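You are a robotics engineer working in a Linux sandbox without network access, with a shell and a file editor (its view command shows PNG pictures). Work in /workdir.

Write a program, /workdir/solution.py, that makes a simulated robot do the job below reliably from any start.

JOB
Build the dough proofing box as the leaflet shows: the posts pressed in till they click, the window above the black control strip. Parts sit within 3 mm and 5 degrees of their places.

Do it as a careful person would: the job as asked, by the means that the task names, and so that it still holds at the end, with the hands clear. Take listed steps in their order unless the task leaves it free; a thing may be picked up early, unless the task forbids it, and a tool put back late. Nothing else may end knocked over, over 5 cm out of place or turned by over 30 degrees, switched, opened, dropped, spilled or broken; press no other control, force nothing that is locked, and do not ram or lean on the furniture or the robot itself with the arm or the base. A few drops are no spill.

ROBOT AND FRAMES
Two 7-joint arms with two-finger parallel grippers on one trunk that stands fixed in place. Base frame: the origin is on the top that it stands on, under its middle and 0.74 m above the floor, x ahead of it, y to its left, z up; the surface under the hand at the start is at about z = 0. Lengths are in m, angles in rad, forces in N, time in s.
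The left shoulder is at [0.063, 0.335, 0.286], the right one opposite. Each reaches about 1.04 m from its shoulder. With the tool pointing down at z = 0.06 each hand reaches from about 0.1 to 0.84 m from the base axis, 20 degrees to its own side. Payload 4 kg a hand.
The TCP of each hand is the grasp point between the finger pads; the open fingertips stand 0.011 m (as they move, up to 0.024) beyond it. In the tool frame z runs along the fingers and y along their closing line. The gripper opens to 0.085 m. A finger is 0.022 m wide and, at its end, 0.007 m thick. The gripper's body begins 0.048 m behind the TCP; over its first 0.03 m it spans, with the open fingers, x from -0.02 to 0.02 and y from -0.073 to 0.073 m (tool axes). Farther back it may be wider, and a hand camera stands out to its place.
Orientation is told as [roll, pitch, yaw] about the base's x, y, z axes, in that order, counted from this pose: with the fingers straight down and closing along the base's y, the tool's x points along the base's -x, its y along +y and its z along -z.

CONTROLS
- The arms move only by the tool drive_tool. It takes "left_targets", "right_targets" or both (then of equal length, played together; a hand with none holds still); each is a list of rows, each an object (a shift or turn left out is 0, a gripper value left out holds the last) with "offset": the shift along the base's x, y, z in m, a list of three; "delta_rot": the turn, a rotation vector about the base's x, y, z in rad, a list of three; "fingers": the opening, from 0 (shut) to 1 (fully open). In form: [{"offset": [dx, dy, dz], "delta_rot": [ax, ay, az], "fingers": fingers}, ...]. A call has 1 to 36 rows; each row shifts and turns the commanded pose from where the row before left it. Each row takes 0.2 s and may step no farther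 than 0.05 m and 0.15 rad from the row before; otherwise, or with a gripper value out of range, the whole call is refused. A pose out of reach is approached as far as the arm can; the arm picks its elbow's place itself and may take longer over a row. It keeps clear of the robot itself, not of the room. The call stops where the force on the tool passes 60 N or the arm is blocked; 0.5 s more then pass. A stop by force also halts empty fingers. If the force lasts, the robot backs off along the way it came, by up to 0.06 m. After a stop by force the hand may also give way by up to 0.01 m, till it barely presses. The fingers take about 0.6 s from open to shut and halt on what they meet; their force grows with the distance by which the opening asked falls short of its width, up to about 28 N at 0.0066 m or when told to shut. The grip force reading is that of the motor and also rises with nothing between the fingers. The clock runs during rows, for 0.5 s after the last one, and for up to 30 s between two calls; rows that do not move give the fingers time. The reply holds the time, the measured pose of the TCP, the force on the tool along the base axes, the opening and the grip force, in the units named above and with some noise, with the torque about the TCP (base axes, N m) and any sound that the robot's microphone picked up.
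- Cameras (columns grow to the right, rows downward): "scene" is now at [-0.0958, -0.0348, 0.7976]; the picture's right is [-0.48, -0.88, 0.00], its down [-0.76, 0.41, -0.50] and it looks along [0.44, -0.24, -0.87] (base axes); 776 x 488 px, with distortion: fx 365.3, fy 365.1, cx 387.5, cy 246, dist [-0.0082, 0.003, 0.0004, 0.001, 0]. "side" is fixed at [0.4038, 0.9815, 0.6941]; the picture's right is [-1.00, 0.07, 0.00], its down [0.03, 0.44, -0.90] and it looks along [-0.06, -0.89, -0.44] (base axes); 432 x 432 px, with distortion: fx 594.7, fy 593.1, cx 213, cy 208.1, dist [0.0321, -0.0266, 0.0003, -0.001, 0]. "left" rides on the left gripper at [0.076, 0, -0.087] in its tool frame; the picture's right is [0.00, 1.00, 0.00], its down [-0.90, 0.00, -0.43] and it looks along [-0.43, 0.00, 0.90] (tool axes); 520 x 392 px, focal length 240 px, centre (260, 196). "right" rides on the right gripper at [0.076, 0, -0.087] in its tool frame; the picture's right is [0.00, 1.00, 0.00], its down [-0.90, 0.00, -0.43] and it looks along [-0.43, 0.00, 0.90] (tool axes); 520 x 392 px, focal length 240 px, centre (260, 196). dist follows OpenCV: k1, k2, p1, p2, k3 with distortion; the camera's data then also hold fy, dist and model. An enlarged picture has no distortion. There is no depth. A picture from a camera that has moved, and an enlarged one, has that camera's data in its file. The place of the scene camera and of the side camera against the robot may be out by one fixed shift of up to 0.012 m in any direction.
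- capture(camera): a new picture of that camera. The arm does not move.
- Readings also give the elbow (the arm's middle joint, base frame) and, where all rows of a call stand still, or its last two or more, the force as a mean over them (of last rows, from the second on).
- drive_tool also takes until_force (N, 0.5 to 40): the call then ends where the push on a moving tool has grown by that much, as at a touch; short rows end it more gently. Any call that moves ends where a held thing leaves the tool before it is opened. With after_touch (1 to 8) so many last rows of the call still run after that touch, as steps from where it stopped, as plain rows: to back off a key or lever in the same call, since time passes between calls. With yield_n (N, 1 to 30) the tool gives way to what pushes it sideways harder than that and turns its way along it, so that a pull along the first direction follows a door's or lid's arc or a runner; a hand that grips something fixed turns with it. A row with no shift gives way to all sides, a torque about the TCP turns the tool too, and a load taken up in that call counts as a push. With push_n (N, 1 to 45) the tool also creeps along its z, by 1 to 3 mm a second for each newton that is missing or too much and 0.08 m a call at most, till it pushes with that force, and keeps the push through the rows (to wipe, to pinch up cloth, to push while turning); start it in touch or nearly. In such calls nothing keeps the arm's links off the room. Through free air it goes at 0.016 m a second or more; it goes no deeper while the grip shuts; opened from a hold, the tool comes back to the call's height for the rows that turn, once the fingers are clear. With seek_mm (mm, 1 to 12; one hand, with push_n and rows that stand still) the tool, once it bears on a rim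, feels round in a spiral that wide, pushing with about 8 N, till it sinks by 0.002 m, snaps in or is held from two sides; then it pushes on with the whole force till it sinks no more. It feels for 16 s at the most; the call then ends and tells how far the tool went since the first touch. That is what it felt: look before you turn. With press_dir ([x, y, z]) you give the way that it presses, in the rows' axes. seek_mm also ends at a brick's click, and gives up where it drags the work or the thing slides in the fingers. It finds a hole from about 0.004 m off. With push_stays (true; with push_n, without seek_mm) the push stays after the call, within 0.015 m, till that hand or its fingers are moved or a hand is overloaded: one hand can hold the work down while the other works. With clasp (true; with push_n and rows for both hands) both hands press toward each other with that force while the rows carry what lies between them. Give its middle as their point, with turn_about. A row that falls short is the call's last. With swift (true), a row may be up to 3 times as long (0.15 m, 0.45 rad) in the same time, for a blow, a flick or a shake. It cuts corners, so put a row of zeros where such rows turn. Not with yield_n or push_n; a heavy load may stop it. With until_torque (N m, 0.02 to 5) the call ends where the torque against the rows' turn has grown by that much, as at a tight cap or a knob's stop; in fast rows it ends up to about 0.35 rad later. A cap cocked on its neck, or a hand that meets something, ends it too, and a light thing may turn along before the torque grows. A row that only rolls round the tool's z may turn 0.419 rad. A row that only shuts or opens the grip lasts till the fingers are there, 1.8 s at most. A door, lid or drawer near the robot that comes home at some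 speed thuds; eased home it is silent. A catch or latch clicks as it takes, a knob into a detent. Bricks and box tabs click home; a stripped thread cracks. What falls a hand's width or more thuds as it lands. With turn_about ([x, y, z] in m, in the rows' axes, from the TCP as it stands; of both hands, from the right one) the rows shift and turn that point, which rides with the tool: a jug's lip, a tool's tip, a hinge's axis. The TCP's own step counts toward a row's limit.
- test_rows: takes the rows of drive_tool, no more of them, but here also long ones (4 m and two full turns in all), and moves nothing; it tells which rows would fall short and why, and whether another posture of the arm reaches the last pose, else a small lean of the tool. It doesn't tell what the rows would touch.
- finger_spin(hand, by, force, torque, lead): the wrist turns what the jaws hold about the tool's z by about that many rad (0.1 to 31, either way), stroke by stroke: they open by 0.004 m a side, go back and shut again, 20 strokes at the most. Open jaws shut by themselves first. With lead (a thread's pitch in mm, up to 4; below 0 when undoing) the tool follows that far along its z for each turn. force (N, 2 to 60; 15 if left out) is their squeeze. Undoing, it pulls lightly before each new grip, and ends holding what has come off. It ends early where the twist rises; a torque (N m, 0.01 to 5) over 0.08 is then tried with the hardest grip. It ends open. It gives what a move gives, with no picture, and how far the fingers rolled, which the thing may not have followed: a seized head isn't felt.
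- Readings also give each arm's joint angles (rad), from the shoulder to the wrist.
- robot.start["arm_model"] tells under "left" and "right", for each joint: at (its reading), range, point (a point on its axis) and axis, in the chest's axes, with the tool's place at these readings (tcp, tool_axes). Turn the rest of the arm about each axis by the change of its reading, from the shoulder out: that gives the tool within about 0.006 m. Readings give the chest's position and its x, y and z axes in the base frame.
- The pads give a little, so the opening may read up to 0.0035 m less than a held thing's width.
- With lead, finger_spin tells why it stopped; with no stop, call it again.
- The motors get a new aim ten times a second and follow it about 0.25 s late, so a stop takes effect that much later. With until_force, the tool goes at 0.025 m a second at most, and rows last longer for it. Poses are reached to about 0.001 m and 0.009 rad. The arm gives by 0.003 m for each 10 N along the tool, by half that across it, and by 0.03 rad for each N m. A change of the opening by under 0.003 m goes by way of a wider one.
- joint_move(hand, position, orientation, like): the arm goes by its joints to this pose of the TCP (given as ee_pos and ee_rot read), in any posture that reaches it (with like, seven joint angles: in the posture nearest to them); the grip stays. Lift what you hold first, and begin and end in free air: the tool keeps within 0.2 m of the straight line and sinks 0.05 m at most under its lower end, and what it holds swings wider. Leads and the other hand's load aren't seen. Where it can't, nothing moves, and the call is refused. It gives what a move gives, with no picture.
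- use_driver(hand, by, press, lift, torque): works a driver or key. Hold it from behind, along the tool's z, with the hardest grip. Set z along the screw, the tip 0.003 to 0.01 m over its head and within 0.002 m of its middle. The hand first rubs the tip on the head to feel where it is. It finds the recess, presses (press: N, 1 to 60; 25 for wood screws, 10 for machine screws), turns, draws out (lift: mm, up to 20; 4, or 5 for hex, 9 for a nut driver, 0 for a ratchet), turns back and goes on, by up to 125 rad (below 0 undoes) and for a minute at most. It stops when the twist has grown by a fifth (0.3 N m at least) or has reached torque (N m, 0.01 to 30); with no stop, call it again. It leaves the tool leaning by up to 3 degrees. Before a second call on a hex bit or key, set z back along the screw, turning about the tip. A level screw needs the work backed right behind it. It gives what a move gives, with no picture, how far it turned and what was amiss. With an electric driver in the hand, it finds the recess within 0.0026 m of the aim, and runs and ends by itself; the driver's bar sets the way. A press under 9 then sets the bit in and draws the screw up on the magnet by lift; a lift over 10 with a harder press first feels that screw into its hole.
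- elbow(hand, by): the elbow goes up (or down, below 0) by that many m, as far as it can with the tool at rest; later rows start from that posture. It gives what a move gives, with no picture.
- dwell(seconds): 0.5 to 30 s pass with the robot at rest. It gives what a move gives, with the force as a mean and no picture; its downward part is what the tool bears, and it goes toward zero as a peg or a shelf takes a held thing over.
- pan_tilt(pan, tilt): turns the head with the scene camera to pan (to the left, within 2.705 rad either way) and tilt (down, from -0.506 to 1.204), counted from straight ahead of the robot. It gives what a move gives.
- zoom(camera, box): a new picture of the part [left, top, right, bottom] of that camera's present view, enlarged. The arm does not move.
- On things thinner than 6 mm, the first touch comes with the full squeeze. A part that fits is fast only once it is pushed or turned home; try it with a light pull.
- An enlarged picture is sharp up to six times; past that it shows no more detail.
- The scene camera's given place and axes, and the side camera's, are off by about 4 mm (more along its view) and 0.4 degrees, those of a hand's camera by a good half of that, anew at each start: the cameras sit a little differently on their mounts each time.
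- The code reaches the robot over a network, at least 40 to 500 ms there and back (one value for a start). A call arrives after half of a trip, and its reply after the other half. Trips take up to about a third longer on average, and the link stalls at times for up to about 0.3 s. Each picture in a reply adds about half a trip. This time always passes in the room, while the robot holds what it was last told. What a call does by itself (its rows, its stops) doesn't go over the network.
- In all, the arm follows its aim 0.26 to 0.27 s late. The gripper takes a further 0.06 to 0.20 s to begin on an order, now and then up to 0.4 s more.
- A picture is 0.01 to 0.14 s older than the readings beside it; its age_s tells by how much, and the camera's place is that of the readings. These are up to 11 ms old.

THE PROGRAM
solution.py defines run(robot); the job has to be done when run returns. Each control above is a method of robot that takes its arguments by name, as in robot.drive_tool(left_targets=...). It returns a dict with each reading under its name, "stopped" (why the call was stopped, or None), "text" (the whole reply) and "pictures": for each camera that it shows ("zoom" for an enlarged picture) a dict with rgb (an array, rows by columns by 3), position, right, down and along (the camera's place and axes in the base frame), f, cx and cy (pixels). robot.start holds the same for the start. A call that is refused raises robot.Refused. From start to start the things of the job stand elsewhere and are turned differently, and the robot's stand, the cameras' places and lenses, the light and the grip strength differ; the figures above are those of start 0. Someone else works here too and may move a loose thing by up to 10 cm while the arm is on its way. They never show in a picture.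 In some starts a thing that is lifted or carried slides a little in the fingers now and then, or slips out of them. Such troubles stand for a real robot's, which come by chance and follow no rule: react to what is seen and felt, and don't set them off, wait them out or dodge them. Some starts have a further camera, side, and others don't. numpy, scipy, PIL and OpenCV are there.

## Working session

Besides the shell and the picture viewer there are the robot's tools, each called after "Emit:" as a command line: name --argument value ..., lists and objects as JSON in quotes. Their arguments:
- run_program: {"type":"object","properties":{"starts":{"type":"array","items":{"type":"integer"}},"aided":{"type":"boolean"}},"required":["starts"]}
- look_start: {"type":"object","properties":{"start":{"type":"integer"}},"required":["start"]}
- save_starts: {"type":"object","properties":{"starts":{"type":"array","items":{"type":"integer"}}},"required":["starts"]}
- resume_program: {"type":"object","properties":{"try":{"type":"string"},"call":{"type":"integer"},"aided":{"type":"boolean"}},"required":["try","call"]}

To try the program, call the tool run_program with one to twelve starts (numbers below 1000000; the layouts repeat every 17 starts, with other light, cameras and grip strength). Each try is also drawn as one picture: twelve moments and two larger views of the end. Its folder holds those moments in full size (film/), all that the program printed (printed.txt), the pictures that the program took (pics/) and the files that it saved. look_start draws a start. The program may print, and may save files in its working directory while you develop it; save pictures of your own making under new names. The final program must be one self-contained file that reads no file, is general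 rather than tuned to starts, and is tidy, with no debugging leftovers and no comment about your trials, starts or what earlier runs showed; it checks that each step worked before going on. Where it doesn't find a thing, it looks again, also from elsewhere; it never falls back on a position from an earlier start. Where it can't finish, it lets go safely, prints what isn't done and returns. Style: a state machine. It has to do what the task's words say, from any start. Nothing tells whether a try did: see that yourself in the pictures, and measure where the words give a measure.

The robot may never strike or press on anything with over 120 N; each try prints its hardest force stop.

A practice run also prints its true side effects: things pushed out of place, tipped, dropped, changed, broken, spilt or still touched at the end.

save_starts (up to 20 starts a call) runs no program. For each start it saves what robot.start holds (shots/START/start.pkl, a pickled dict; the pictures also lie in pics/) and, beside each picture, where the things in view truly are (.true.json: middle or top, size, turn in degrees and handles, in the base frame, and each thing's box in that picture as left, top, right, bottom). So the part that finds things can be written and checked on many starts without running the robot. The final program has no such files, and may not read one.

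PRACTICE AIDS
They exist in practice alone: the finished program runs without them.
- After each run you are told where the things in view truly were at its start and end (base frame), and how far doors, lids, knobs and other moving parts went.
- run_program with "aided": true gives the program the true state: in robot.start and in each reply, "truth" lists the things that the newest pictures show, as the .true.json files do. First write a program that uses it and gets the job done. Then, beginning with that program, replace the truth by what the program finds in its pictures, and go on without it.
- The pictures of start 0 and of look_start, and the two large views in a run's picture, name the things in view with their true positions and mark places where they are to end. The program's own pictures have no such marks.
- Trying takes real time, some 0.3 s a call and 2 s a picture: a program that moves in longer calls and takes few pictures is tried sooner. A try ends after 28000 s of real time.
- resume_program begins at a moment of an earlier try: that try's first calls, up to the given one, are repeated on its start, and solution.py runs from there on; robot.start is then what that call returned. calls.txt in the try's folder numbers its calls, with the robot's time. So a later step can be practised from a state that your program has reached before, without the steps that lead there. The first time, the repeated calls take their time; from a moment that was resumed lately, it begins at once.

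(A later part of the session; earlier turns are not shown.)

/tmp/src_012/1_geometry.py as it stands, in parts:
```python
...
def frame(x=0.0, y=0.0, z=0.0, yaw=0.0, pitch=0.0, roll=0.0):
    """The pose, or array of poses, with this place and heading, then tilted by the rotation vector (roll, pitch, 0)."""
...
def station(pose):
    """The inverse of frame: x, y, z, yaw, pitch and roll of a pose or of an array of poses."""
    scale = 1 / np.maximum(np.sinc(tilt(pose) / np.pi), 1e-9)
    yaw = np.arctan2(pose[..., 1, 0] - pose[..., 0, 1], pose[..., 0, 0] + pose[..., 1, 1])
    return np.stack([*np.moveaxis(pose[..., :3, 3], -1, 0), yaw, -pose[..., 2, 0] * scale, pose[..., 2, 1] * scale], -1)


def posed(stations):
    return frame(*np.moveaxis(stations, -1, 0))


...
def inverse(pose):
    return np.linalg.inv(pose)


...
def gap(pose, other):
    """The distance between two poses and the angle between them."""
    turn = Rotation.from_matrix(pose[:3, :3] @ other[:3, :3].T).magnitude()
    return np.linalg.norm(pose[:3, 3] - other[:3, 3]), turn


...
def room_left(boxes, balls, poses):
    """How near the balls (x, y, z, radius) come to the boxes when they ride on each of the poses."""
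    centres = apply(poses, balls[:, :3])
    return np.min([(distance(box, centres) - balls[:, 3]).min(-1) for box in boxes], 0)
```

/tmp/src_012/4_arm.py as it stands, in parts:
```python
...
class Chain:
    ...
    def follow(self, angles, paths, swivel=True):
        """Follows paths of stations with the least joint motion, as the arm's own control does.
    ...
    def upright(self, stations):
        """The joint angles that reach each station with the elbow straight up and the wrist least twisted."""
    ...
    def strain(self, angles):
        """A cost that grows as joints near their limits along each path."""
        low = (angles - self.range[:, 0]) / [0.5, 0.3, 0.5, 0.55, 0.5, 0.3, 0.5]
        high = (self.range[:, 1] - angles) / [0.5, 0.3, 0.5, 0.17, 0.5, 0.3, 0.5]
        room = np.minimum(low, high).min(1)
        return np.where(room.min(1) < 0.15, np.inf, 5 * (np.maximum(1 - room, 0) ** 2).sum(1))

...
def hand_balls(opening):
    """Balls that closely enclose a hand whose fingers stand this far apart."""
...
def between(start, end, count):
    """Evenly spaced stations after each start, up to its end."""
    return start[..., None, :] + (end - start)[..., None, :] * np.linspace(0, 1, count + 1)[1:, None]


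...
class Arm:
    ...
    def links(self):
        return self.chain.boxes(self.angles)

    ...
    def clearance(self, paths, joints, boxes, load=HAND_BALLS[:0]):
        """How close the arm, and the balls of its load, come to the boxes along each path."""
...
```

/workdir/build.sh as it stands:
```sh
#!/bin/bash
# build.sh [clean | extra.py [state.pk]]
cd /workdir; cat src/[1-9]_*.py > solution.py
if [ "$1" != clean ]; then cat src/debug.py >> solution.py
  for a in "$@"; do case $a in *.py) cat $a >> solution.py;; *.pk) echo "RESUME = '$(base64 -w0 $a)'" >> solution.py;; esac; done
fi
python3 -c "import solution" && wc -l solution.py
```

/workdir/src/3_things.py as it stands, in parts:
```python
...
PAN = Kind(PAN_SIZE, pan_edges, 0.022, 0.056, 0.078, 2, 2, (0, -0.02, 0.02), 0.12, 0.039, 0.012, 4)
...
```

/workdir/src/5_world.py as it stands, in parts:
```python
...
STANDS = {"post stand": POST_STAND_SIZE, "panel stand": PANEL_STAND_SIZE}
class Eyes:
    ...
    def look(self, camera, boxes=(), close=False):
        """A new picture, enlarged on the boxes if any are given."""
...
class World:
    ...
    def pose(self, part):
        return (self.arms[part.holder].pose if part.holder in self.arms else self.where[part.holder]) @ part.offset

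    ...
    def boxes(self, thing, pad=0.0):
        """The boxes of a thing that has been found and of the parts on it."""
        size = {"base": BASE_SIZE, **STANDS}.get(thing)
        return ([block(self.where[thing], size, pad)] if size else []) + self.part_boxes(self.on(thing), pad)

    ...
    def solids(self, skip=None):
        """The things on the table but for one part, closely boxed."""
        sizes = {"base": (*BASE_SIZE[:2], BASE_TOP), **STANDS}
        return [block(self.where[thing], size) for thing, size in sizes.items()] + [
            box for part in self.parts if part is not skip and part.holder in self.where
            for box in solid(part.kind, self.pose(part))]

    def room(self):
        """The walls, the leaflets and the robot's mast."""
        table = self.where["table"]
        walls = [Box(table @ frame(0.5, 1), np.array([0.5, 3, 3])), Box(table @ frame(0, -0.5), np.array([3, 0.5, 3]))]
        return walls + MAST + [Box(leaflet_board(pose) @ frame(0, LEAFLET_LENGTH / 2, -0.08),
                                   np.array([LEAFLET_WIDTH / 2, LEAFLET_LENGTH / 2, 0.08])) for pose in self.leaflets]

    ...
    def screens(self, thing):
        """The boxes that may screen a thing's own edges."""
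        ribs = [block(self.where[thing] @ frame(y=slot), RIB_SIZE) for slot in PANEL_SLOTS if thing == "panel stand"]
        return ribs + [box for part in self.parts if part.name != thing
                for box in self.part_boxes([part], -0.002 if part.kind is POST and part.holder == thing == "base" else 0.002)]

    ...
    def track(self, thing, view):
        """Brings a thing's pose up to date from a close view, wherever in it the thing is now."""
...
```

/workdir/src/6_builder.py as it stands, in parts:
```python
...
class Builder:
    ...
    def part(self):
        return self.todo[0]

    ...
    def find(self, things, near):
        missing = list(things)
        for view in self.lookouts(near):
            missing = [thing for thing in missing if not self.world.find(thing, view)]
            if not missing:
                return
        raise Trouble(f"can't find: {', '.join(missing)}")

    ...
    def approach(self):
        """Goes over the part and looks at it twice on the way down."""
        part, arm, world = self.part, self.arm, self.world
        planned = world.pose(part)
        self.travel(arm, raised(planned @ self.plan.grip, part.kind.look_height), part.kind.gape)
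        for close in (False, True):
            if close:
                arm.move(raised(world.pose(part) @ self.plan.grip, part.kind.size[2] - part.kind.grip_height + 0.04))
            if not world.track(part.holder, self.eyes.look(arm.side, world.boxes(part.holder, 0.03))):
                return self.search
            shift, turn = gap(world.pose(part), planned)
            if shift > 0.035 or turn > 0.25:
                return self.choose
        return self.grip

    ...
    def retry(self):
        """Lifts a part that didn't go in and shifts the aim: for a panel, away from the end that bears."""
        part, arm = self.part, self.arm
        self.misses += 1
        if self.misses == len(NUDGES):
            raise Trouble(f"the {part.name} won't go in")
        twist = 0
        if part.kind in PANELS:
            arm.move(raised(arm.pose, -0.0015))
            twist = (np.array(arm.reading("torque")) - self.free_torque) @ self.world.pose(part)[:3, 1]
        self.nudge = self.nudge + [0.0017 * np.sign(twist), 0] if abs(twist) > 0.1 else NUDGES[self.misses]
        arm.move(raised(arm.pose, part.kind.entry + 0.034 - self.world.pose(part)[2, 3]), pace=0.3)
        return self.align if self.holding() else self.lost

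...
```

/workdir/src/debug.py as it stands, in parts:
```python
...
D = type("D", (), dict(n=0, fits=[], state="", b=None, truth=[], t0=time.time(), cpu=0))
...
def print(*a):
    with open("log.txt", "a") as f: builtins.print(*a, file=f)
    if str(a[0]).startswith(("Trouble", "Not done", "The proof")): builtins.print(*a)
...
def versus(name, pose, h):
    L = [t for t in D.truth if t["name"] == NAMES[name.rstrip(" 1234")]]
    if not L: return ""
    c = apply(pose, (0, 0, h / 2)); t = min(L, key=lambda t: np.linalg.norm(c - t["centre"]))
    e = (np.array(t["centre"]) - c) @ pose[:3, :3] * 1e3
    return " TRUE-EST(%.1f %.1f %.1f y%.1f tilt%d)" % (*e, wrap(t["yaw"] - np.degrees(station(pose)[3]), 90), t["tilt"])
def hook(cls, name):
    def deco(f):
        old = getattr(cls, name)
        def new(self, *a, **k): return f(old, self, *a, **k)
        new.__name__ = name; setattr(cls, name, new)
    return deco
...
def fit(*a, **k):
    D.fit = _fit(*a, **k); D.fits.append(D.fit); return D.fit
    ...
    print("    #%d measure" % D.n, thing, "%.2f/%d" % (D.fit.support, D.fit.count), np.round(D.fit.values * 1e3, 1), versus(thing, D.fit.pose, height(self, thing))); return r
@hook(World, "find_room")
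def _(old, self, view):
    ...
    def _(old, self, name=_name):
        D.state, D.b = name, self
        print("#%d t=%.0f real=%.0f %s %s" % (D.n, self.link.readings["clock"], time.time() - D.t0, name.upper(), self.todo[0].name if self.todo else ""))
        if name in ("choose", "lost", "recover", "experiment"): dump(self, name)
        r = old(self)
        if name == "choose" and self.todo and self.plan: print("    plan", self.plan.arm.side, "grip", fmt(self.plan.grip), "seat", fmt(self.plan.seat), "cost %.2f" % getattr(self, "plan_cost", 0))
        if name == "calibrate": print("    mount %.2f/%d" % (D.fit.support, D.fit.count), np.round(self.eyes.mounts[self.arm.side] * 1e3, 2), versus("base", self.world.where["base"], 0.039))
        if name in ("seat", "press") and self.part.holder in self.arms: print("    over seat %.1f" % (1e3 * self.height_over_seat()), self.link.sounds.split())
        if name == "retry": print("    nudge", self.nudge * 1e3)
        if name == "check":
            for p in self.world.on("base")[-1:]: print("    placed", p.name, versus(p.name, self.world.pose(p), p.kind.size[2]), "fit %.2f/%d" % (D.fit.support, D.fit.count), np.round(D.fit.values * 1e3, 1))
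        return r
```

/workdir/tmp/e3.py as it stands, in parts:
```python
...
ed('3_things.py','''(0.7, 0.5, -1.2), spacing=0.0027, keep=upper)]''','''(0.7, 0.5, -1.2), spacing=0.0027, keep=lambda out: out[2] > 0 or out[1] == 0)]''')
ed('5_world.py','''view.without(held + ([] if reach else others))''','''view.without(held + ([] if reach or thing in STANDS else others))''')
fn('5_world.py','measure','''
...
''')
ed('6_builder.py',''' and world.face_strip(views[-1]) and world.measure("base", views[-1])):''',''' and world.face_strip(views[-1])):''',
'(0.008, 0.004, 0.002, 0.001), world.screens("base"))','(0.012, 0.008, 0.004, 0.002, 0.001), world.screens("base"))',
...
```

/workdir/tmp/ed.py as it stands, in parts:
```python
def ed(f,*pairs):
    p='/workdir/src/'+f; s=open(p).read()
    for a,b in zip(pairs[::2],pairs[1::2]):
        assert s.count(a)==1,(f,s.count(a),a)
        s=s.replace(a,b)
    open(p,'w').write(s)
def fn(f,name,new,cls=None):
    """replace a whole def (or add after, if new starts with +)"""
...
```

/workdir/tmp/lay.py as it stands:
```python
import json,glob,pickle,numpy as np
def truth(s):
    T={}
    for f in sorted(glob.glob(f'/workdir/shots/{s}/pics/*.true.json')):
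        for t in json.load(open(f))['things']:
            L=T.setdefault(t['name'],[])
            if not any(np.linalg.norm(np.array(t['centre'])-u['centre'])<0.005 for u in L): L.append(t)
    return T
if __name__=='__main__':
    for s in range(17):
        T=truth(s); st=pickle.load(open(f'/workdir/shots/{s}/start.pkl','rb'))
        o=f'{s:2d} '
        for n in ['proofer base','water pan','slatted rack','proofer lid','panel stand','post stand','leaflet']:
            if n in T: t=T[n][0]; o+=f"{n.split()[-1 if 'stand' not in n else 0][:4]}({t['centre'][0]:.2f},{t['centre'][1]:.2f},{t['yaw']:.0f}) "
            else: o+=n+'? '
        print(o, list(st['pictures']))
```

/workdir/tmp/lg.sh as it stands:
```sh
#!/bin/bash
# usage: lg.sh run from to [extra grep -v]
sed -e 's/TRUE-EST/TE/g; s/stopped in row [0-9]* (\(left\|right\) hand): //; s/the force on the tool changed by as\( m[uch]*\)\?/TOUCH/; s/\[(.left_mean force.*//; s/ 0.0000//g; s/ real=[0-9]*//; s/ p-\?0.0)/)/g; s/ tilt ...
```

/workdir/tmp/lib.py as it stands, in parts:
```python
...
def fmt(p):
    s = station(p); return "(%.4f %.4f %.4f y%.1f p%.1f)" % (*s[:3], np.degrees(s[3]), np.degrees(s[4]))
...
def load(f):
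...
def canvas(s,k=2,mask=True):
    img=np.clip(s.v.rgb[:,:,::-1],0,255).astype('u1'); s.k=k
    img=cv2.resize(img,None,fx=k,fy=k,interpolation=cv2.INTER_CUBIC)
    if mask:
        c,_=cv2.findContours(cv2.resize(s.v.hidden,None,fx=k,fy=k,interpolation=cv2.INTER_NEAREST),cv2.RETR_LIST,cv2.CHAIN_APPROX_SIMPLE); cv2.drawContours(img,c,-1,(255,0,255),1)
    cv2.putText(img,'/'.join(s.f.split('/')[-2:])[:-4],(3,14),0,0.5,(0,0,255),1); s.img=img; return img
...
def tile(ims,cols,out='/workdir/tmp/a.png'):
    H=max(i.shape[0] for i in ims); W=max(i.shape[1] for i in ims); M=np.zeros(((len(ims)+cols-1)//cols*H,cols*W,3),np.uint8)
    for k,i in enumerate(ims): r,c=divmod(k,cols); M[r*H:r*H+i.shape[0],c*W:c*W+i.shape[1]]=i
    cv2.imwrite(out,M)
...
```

```bash
cd /workdir; ls runs/012_start47; cat tmp/fake.py; cat > tmp/t.py <<'E'
from lib import *
s=load('012_start47:007'); b=s.b; w=s.w
print(w.find('pan',s.v), fmt(w.where['pan']), fmt(w.where['table']))
arm=b.arms['right']; part=w.parts[0]; kind=PAN
for lean in (0,-.15,-.3,-.45,.15,.3,.45):
  for yaw in (0,np.pi):
    g=frame(0,0,kind.grip_height+0.008*abs(lean),yaw,lean)
    st=station(w.pose(part)@g)[None]
    high=st+[0,0,0.13,0,0,0]
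    paths=np.concatenate([high[:,None],between(high,st,4)],1)
    ang,j,miss=arm.chain.follow(arm.chain.upright(high),paths)
    print(lean,round(yaw,1),'miss %.4f'%miss[0],'strain',arm.chain.strain(ang),[round(float(arm.clearance(paths,j,[x])[0]),3) for x in w.room()[:2]+arm.links()[:1]],ang[0,[0,-1]][:,[1,3,5,6]].ravel(), room_left(w.solids(part),hand_balls(kind.gape),posed(st)))
canvas(s); tile([s.img],1)
E
cd tmp; python3 t.py
```

```text
calls.txt
film
film.png
log.txt
pics
printed.txt
solution.py
v000_pan_survey_scene.pkl
v004_pan_survey_scene.pkl
v005_pan_survey_scene.pkl
v007_pan_survey_right.pkl
"""Kinematic stand-in robot with true places: tests only the planning."""
import sys,pickle,time,glob; sys.path.insert(0,'/workdir/tmp')
sys.argv=sys.argv+['']
from lay import truth
exec(''.join(open(f).read() for f in sorted(glob.glob('/workdir/src/[1-9]_*.py'))))
np.set_printoptions(precision=3,suppress=True,linewidth=200)
def tpose(s):
    T=truth(s%17); 
    for k,v in truth(s%17+17).items():
        if len(v)>len(T.get(k,[])): T[k]=v
    o={}
    def f(t,dy=0): return frame(t['centre'][0],t['centre'][1],0,np.radians(t['yaw']))@frame(y=dy)
    for k,n in dict(base='proofer base',lid='proofer lid',pan='water pan',rack='slatted rack').items(): o[k]=f(T[n][0])
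    o['panel stand']=f(T['long back panel'][0],-0.063)
    o['post stand']=frame(*np.mean([t['centre'][:2] for t in T['corner post']],0),0,np.radians(T['corner post'][0]['yaw']))
    return o
class Fake:
    class Refused(Exception): pass
    def __init__(s,n):
        s.start=pickle.load(open(f'/workdir/shots/{n}/start.pkl','rb')); s.r=dict(s.start); s.rows=0; s.worst=1; s.q=0
    def drive_tool(s,**k):
        h='left' if 'left_targets' in k else 'right'; arm=s.b.arms[h]; p=arm.pose; P=[]
        for r in k[h+'_targets']:
            assert np.linalg.norm(r.get('offset',[0]))<=0.05 and np.linalg.norm(r.get('delta_rot',[0]))<=0.15,r
            p=p.copy(); p[:3,3]+=r.get('offset',0); p[:3,:3]=rigid((0,0,0),r.get('delta_rot',(0,0,0)))[:3,:3]@p[:3,:3]; P.append(station(p))
            if 'fingers' in r: s.r[h+'_opening']=r['fingers']*0.085 or s.b.part.kind.width
        s.rows+=len(P)+2.5
        q,j,miss=arm.chain.follow(arm.angles,np.array([P])); room=arm.clearance(np.array([P]),j,s.b.fixed(arm))[0]
        if (miss[0]>0.003 or room<0.01) and s.state not in('align','seat','release'): print('   !! miss %.3f room %.3f'%(miss[0],room),s.state,s.b.todo[0].name if s.b.todo else '',q[0,-1])
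        s.r=dict(s.r); s.r[h+'_joint angles']=q[0,-1]; s.r[h+'_ee_pos']=p[:3,3]; s.r[h+'_ee_rot']=Rotation.from_matrix((p@frame(yaw=np.pi))[:3,:3]).as_euler('xyz'); s.r['stopped']=None
        return s.r
    def joint_move(s,hand,like,**k): s.r=dict(s.r); s.r[hand+'_joint angles']=np.array(like); s.rows+=12; s.q+=1; return s.r
    def dwell(s,**k): return s.r
def test(n):
    f=Fake(n); b=Builder(f); f.b=b; tp=tpose(n); t0=time.time()
    v0=b.eyes.view('scene',f.start['pictures']['scene']); b.world.find_room(v0); b.world.find_room=lambda v:True
    b.eyes.look=lambda *a:None; b.find=lambda *a:b.world.where.update(tp); b.world.track=lambda *a:True; b.measure_hold=lambda *a:None; b.world.measure=lambda *a,**k:Fit(None,None,0.7,9); b.check=lambda:(b.todo.pop(0),b.choose)[1]; b.link.__class__.sounds=property(lambda s:'snap',lambda s,v:None)
    def cal(): b.eyes.calibrated.add(b.arm.side); b.part.tries-=1; return b.choose
    b.calibrate=cal; st=b.survey; o=''
    try:
        while st:
            f.state=st.__name__; st=st()
            if f.state=='grip': g=station(b.plan.grip); o+=' %s:%s%.1f'%(b.part.name[:2],b.arm.side[0],b.plan_cost)+('(%.0f,%.2f)'%(g[0]*1e3,g[4]) if g[0] or abs(g[4])>0.01 else '')
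    except Trouble as t: o+=' TROUBLE %s in %s %s'%(t,f.state,b.part.name)
    print(n,o,'sim %.0f cpu %.0f jm %d'%(f.rows*0.2,time.time()-t0,f.q),flush=True)
if __name__=='__main__':
    for n in eval(sys.argv[1]): test(n)
True (0.1752 -0.5425 0.0000 y-65.4 p0.0) (0.7550 -0.6350 0.0000 y0.6 p0.0)
0 0 miss 0.0000 strain [inf] [0.508, -0.009, 0.141] [ 0.101  2.353  0.687 -0.063  0.548  2.522  0.072 -0.059] [0.089]
0 3.1 miss 0.0047 strain [inf] [0.508, 0.043, 0.077] [0.101 2.354 0.687 3.054 0.548 2.522 0.072 3.052] [0.089]
-0.15 0 miss 0.0906 strain [inf] [0.511, 0.005, 0.108] [ 0.004  2.473  0.515 -0.097  0.524  2.531 -0.202 -0.137] [0.084]
-0.15 3.1 miss 0.0076 strain [inf] [0.505, 0.001, 0.093] [0.201 2.234 0.857 3.054 0.58  2.377 0.335 3.054] [0.088]
-0.3 0 miss 0.1983 strain [inf] [0.492, 0.021, 0.073] [-0.084  2.531  0.333 -0.182  0.479  2.531 -0.481 -0.416] [0.079]
-0.3 3.1 miss 0.0089 strain [inf] [0.487, -0.04, 0.11] [0.306 2.119 1.016 3.054 0.642 2.237 0.564 3.054] [0.087]
-0.45 0 miss 0.2890 strain [inf] [0.516, 0.038, 0.04] [-0.194  2.531  0.183 -0.473  0.508  2.531 -0.847  0.255] [0.074]
-0.45 3.1 miss 0.0094 strain [inf] [0.469, -0.08, 0.129] [0.415 2.009 1.167 3.054 0.722 2.1   0.771 3.054] [0.087]
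0.15 0 miss 0.0000 strain [0.05] [0.501, -0.022, 0.162] [ 0.2    2.234  0.857 -0.045  0.579  2.378  0.335 -0.034] [0.088]
0.15 3.1 miss 0.0909 strain [inf] [0.511, 0.048, 0.063] [ 0.004  2.473  0.515  3.044  0.523  2.531 -0.202  3.005] [0.084]
0.3 0 miss 0.0000 strain [0.] [0.487, -0.04, 0.173] [ 0.306  2.119  1.016 -0.035  0.639  2.238  0.564 -0.023] [0.087]
0.3 3.1 miss 0.1987 strain [inf] [0.492, 0.051, 0.052] [-0.084  2.531  0.333  2.959  0.479  2.531 -0.481  2.724] [0.079]
0.45 0 miss 0.0000 strain [0.] [0.469, -0.08, 0.172] [ 0.414  2.009  1.168 -0.029  0.719  2.102  0.771 -0.018] [0.087]
0.45 3.1 miss 0.3099 strain [inf] [0.517, 0.046, 0.04] [-0.195  2.531  0.184  2.668  0.453  2.531 -0.789  3.054] [0.074]
```

View /workdir/tmp/a.png

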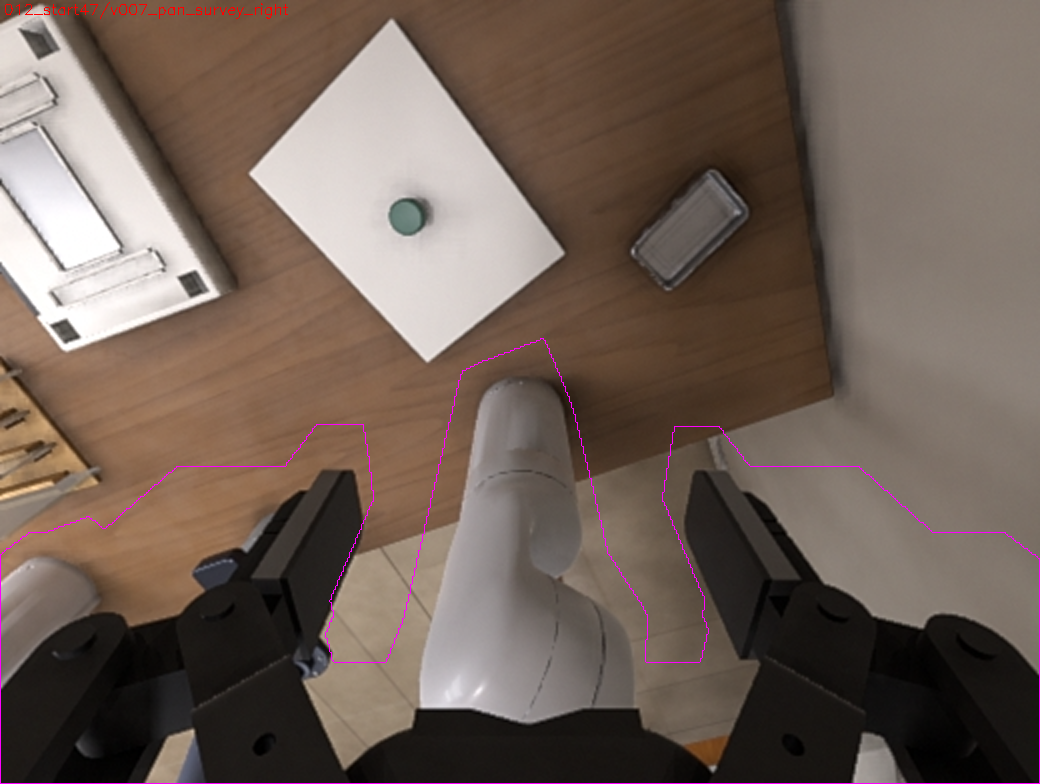

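```bash
cd /workdir; for s in 34 35 40 43 44 48; do echo "== $s ($((s%17)))"; grep -m1 room runs/012_start$s/log.txt; grep " find .* None" runs/012_start$s/log.txt | grep -v NO | head -6 | awk '{$1="";print}' | sed 's/TRUE.*//; s/ find //; s/None [0-9.]* //; s/ 0.0000//; s/ p0.0//' | tr '\n' ';'; echo; grep -c LOST runs/012_start$s/log.txt; done
```

```text
== 34 (0)
    room True (0.7500 -0.8300 0.0000 y1.1 p0.0) ['(0.5039 -0.2407 0.0000 y-94.3 p0.0)']
base (0.2563 -0.2506 y159.0) ;post stand (0.4271 0.1088 y-98.4);panel stand (0.2593 0.0013 y-106.9);rack (0.4951 -0.6612 y-61.1) ;lid (0.2064 -0.5434 y-9.8) ;pan (0.3372 -0.7343 y-139.9) ;
0
== 35 (1)
    room True (0.7400 -0.6400 0.0000 y-0.6 p0.0) ['(0.5573 0.0009 0.0000 y-94.3 p0.0)', '(0.5632 0.8858 0.0000 y-91.4 p0.0)']
base (0.3139 -0.0438 y126.1) ;post stand (0.4549 0.2449 y-75.4);panel stand (0.2750 0.2527 y-91.2);lid (0.2681 -0.3152 y-173.1) ;rack (0.5545 -0.3457 y-137.0) ;pan (0.3075 -0.5375 y-108.4) ;
0
== 40 (6)
    room True (0.7000 -0.6000 0.0000 y0.0 p0.0) ['(0.4990 -0.0480 0.0000 y-91.4 p0.0)']
base (0.2340 -0.0060 y178.6) ;post stand (0.4280 0.2760 y-92.6);panel stand (0.2500 0.3100 y-52.5);lid (0.2500 -0.2925 y-92.3) ;rack (0.4415 -0.3915 y-95.5) ;pan (0.2665 -0.4720 y-62.5) ;
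0
== 43 (9)
    room True (0.7450 -0.8650 0.0000 y0.0 p0.0) ['(0.5380 -0.2170 0.0000 y-88.6 p0.0)']
base (0.3790 -0.2510 y-88.3) ;post stand (0.4630 0.0930 y-88.3);panel stand (0.3070 0.0750 y-89.8);rack (0.4865 -0.5655 y-178.6) ;lid (0.2175 -0.5400 y-178.3) ;pan (0.4113 -0.7072 y174.3) ;
0
== 44 (10)
    room True (0.7550 -0.9450 0.0000 y0.6 p0.0) ['(0.5316 -0.2152 0.0000 y-90.0 p0.0)', '(0.5448 0.5829 0.0000 y-90.0 p0.0)']
base (0.3500 -0.3491 y15.8) ;post stand (0.4390 -0.0522 y-75.4);panel stand (0.2453 -0.0761 y-102.7);rack (0.5726 -0.7087 y-180.0) ;lid (0.1545 -0.6409 y-21.9) ;pan (0.3341 -0.8300 y-19.6) ;
0
== 48 (14)
    room True (0.7000 -0.4850 0.0000 y0.0 p0.0) ['(0.4780 0.0940 0.0000 y-98.6 p0.0)']
base (0.2360 0.1010 y121.8) ;post stand (0.4280 0.4410 y-98.4);lid (0.1200 -0.1600 y174.8) ;rack (0.4538 -0.2222 y-171.4) ;pan (0.3540 -0.3500 y-11.0) ;panel stand (0.2720 0.4110 y-79.7);
0
```

```bash
cd /workdir; for s in 36 38; do n=$(grep -m1 RECOVER runs/012_start$s/log.txt | sed 's/#\([0-9]*\).*/\1/'); echo "== $s $n"; bash tmp/lg.sh 012_start$s $((n-22)) $((n+10)); done; bash tmp/lg.sh 012_start46 400 440 | head -20
```

```text
== 36 233
 #212 l (0.1803 0.2905 0.1620 y1.2 p25.5) F [0.7, 0.2, -0.3] T [-0.07, 0.05, -0.01] op 0.02 TOUCH 
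 #213 hold 0.90 nominal TE(1.6 -0.3 -0.9 y-0.2) fit TE(0.0 -1.1 1.3 y-0.2) p-0.4
 over seat 17.2 []
#213 t=383 RETRY post 4
 nudge [0. 2.]
#214 t=385 ALIGN post 4
 #215 measure base 1.00/87 [-0.3 0.1 -0. 0.2] TE(0.8 -0.7 0.5 y-0.1)
 #216 hold 1.00 nominal TE(1.8 -0.7 -0.8 y-0.3) fit TE(0.0 -1.5 1.7 y-0.3) p-0.5
 #218 l (0.1797 0.2895 0.1716 y1.3 p25.4) F [0.5, 0.2, -0.7] T [0.01, -0.01, 0.0] op 0.02 
 #222 l (0.1814 0.2876 0.1633 y0.7 p25.3) F [-0.2, 0.8, 0.8] T [-0.01, 0.04, 0.0] op 0.02 TOUCH 
 #223 hold 0.82 nominal TE(0.9 -0.6 -0.2 y0.2 tilt1) fit TE(-0.5 -1.4 2.1 y0.2 tilt1) p-0.4
 over seat 18.4 []
#223 t=397 RETRY post 4
 nudge [ 0. -2.]
#224 t=400 ALIGN post 4
 #225 measure base 1.00/87 [ 0.3 -0.2 0.1 -0.1] TE(0.6 -0.5 0.4 y-0.1)
 #226 hold 1.00 nominal TE(0.9 0.4 -1.0 y0.1 tilt1) fit TE(-0.7 -0.4 1.7 y0.1 tilt1) p-0.5
 #228 l (0.1803 0.2924 0.1706 y1.2 p25.4) F [-0.5, -0.3, -0.6] T [0.01, -0.02, -0.02] op 0.02 
 #232 l (0.1806 0.2923 0.1625 y0.8 p25.5) F [0.3, 0.1, -0.2] T [-0.03, 0.06, 0.04] op 0.02 TOUCH 
 #233 hold 0.88 nominal TE(0.9 0.0 -0.4 y0.2) fit TE(-0.2 -1.1 1.2 y0.2) p-0.5
 over seat 18.3 []
#233 t=412 RETRY post 4
Trouble: the post 4 won't go in
#233 t=412 RECOVER post 4
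 #235 hold 1.00 nominal TE(1.0 0.3 -1.2 y0.2 tilt1) fit TE(0.2 -0.6 -0.5 y0.2 tilt1) p-0.5
 #239 l (0.4955 0.4903 0.1539 y1.4 p25.2) F [-0.6, 0.1, -1.4] T [0.01, -0.01, 0.01] op 0.02 TOUCH 
#239 t=427 LOST post 4
 #240 l (0.4954 0.4912 0.1539 y1.5 p25.2) F [-0.7, -0.7, -0.2] T [0.01, -0.04, -0.01] op 0.0851 
 #242 l (0.4922 0.4915 0.3480 y1.6 p24.7) F [-0.5, 0.0, 0.6] T [0.03, 0.0, 0.02] op 0.0851 [('left hand out of reach, approached as far as the arm can', 'row 7 (row 7: jo
== 38 337
 #316 find base 0.025 0.68 (0.2778 -0.3565 y-113.5) TE(-4.2 -1.6 0.5 y0.5)
 #319 find base 0.025 0.51 NO
 #320 find base None 0.64 (0.2804 -0.3502 y-40.2) TE(-0.7 -2.9 0.5 y17.2)
 mount 1.00/65 [0. 0. 0. 0. 0. 0.] TE(-0.7 -2.9 0.5 y17.2)
 plan right grip (0.0000 0.1072 y180.0 p8.6) seat (0.0000 -0.0700 0.0340 y180.0) cost 2.33
#322 t=616 APPROACH window
 #325 measure panel stand 1.00/78 [ 0.9 0.9 -1.1 3.2] TE(0.7 -1.2 1.1 y0.1)
 #325 find panel stand 0.025 1.00 (0.1731 -0.1013 y-82.3) TE(2.5 -1.5 0.0 y0.3)
 #325 measure panel stand 1.00/79 [ 1.8 -0.2 -1.1 3. ] TE(0.7 -1.2 1.1 y0.2)
 #327 measure panel stand 0.71/54 [-0.7 -0.6 -0.4 -0.3] TE(1.3 -0.6 0.4 y0.2)
 #327 find panel stand 0.025 0.97 (0.1741 -0.1041 y-82.2) TE(-0.4 -2.1 0.0 y0.2)
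 #327 measure panel stand 0.71/55 [-1.8 -1.5 -0.4 -0.5] TE(1.4 -0.6 0.4 y0.2)
 #327 find panel stand 0.15 0.91 (0.1731 -0.1011 y-81.9) TE(2.7 -1.5 0.0 y-0.1)
 #327 measure panel stand 0.71/54 [ 1.3 -0.9 -0.4 -4.4] TE(1.4 -0.6 0.4 y0.2)
 #329 r (0.1105 -0.1111 0.1165 y97.9 p8.3) F [0.2, 0.3, 0.3] T [0.0, 0.01, 0.05] op 0.0319 
 #333 r (0.1106 -0.1111 0.1144 y97.9 p8.3) F [-1.1, 0.0, -0.4] T [0.0, 0.04, -0.02] op 0.0041 
#334 t=639 CARRY window
 #335 hold 0.00 nominal TE(2.1 0.1 1.0 y0.1) fit TE(1.8 0.1 0.2 y0.1) p-0.3
#336 t=646 ALIGN window
 #337 measure base 0.17/25 [ 0. -0.4 0.5 -1.3] TE(-0.7 -2.5 0.0 y17.3)
Trouble: the base isn't where it was
#337 t=646 RECOVER window
 #339 hold 0.00 nominal TE(1.5 0.4 0.4 y0.1) fit TE(1.3 0.4 -0.4 y0.1) p-0.3
 #341 r (0.1083 -0.1122 0.1363 y97.9 p8.3) F [0.6, 0.5, 0.7] T [-0.02, 0.01, -0.04] op 0.0041 TOUCH 
#341 t=658 LOST window
 #342 r (0.1083 -0.1122 0.1362 y97.9 p8.3) F [-0.4, 0.2, 0.6] T [-0.02, -0.02, 0.0] op 0.0847 
 #400 r (0.2885 -0.3619 0.2750 y0.6 p17.0) F [0.3, 0.2, -0.2] T [-0.03, 0.01, 0.02] op 0.0848 
#425 t=892 GIVE_UP window
#425 t=892 FINISH window
Not done: window, lid
```

```bash
cd /workdir; cat > tmp/e1.py <<'E'
from ed import *
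ed('6_builder.py',
'''            if not world.track(part.holder, self.eyes.look(arm.side, world.boxes(part.holder, 0.03))):
                return self.search
            shift, turn = gap(world.pose(part), planned)
            if shift > 0.035 or turn > 0.25:
                return self.choose
''','''            view = self.eyes.look(arm.side, world.boxes(part.holder, 0.03))
            if not world.track(part.holder, view):
                return self.search
            shift, turn = gap(world.pose(part), planned)
            if shift > 0.035 or turn > 0.25:
                return self.choose
        if part.holder in STANDS:
            world.measure_in_slot(part, view)
''')
fn('5_world.py','measure','''+
    def measure_in_slot(self, part, view):
        """Finds where a part stands within the play of its slot."""
        pose = self.pose(part)
        result = fit([view], part.kind.edges, lambda v, _: pose @ frame(*v), (0.001, 0.001),
                     (0.003, 0.0015, 0.0008), self.screens(part.name))
        if result.support > 0.7:
            part.offset = part.offset @ frame(*result.values)
''')
ed('debug.py','''@hook(World, "find_room")''','''@hook(World, "measure_in_slot")
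def _(old, self, part, view):
    a = versus(part.name, self.pose(part), part.kind.size[2]); old(self, part, view)
    print("    #%d slot" % D.n, "%.2f/%d" % (D.fit.support, D.fit.count), a, "->", versus(part.name, self.pose(part), part.kind.size[2]))
@hook(World, "find_room")''',
'''print("    nudge", self.nudge * 1e3)''','''print("    nudge", self.nudge * 1e3, "twist", D.__dict__.get("twist"), "aim error", inverse(self.world.where["base"] @ self.plan.seat)[:2] @ self.world.pose(self.part)[:, 3] * 1e3)''')
E
cd tmp; python3 e1.py; cd ..; sed -i 's/^        self.nudge = self.nudge + \[0.0017/        D.twist = twist\n&/' src/6_builder.py; ./build.sh; cp -r src /tmp/src_013
```

```text
1701 solution.py
```

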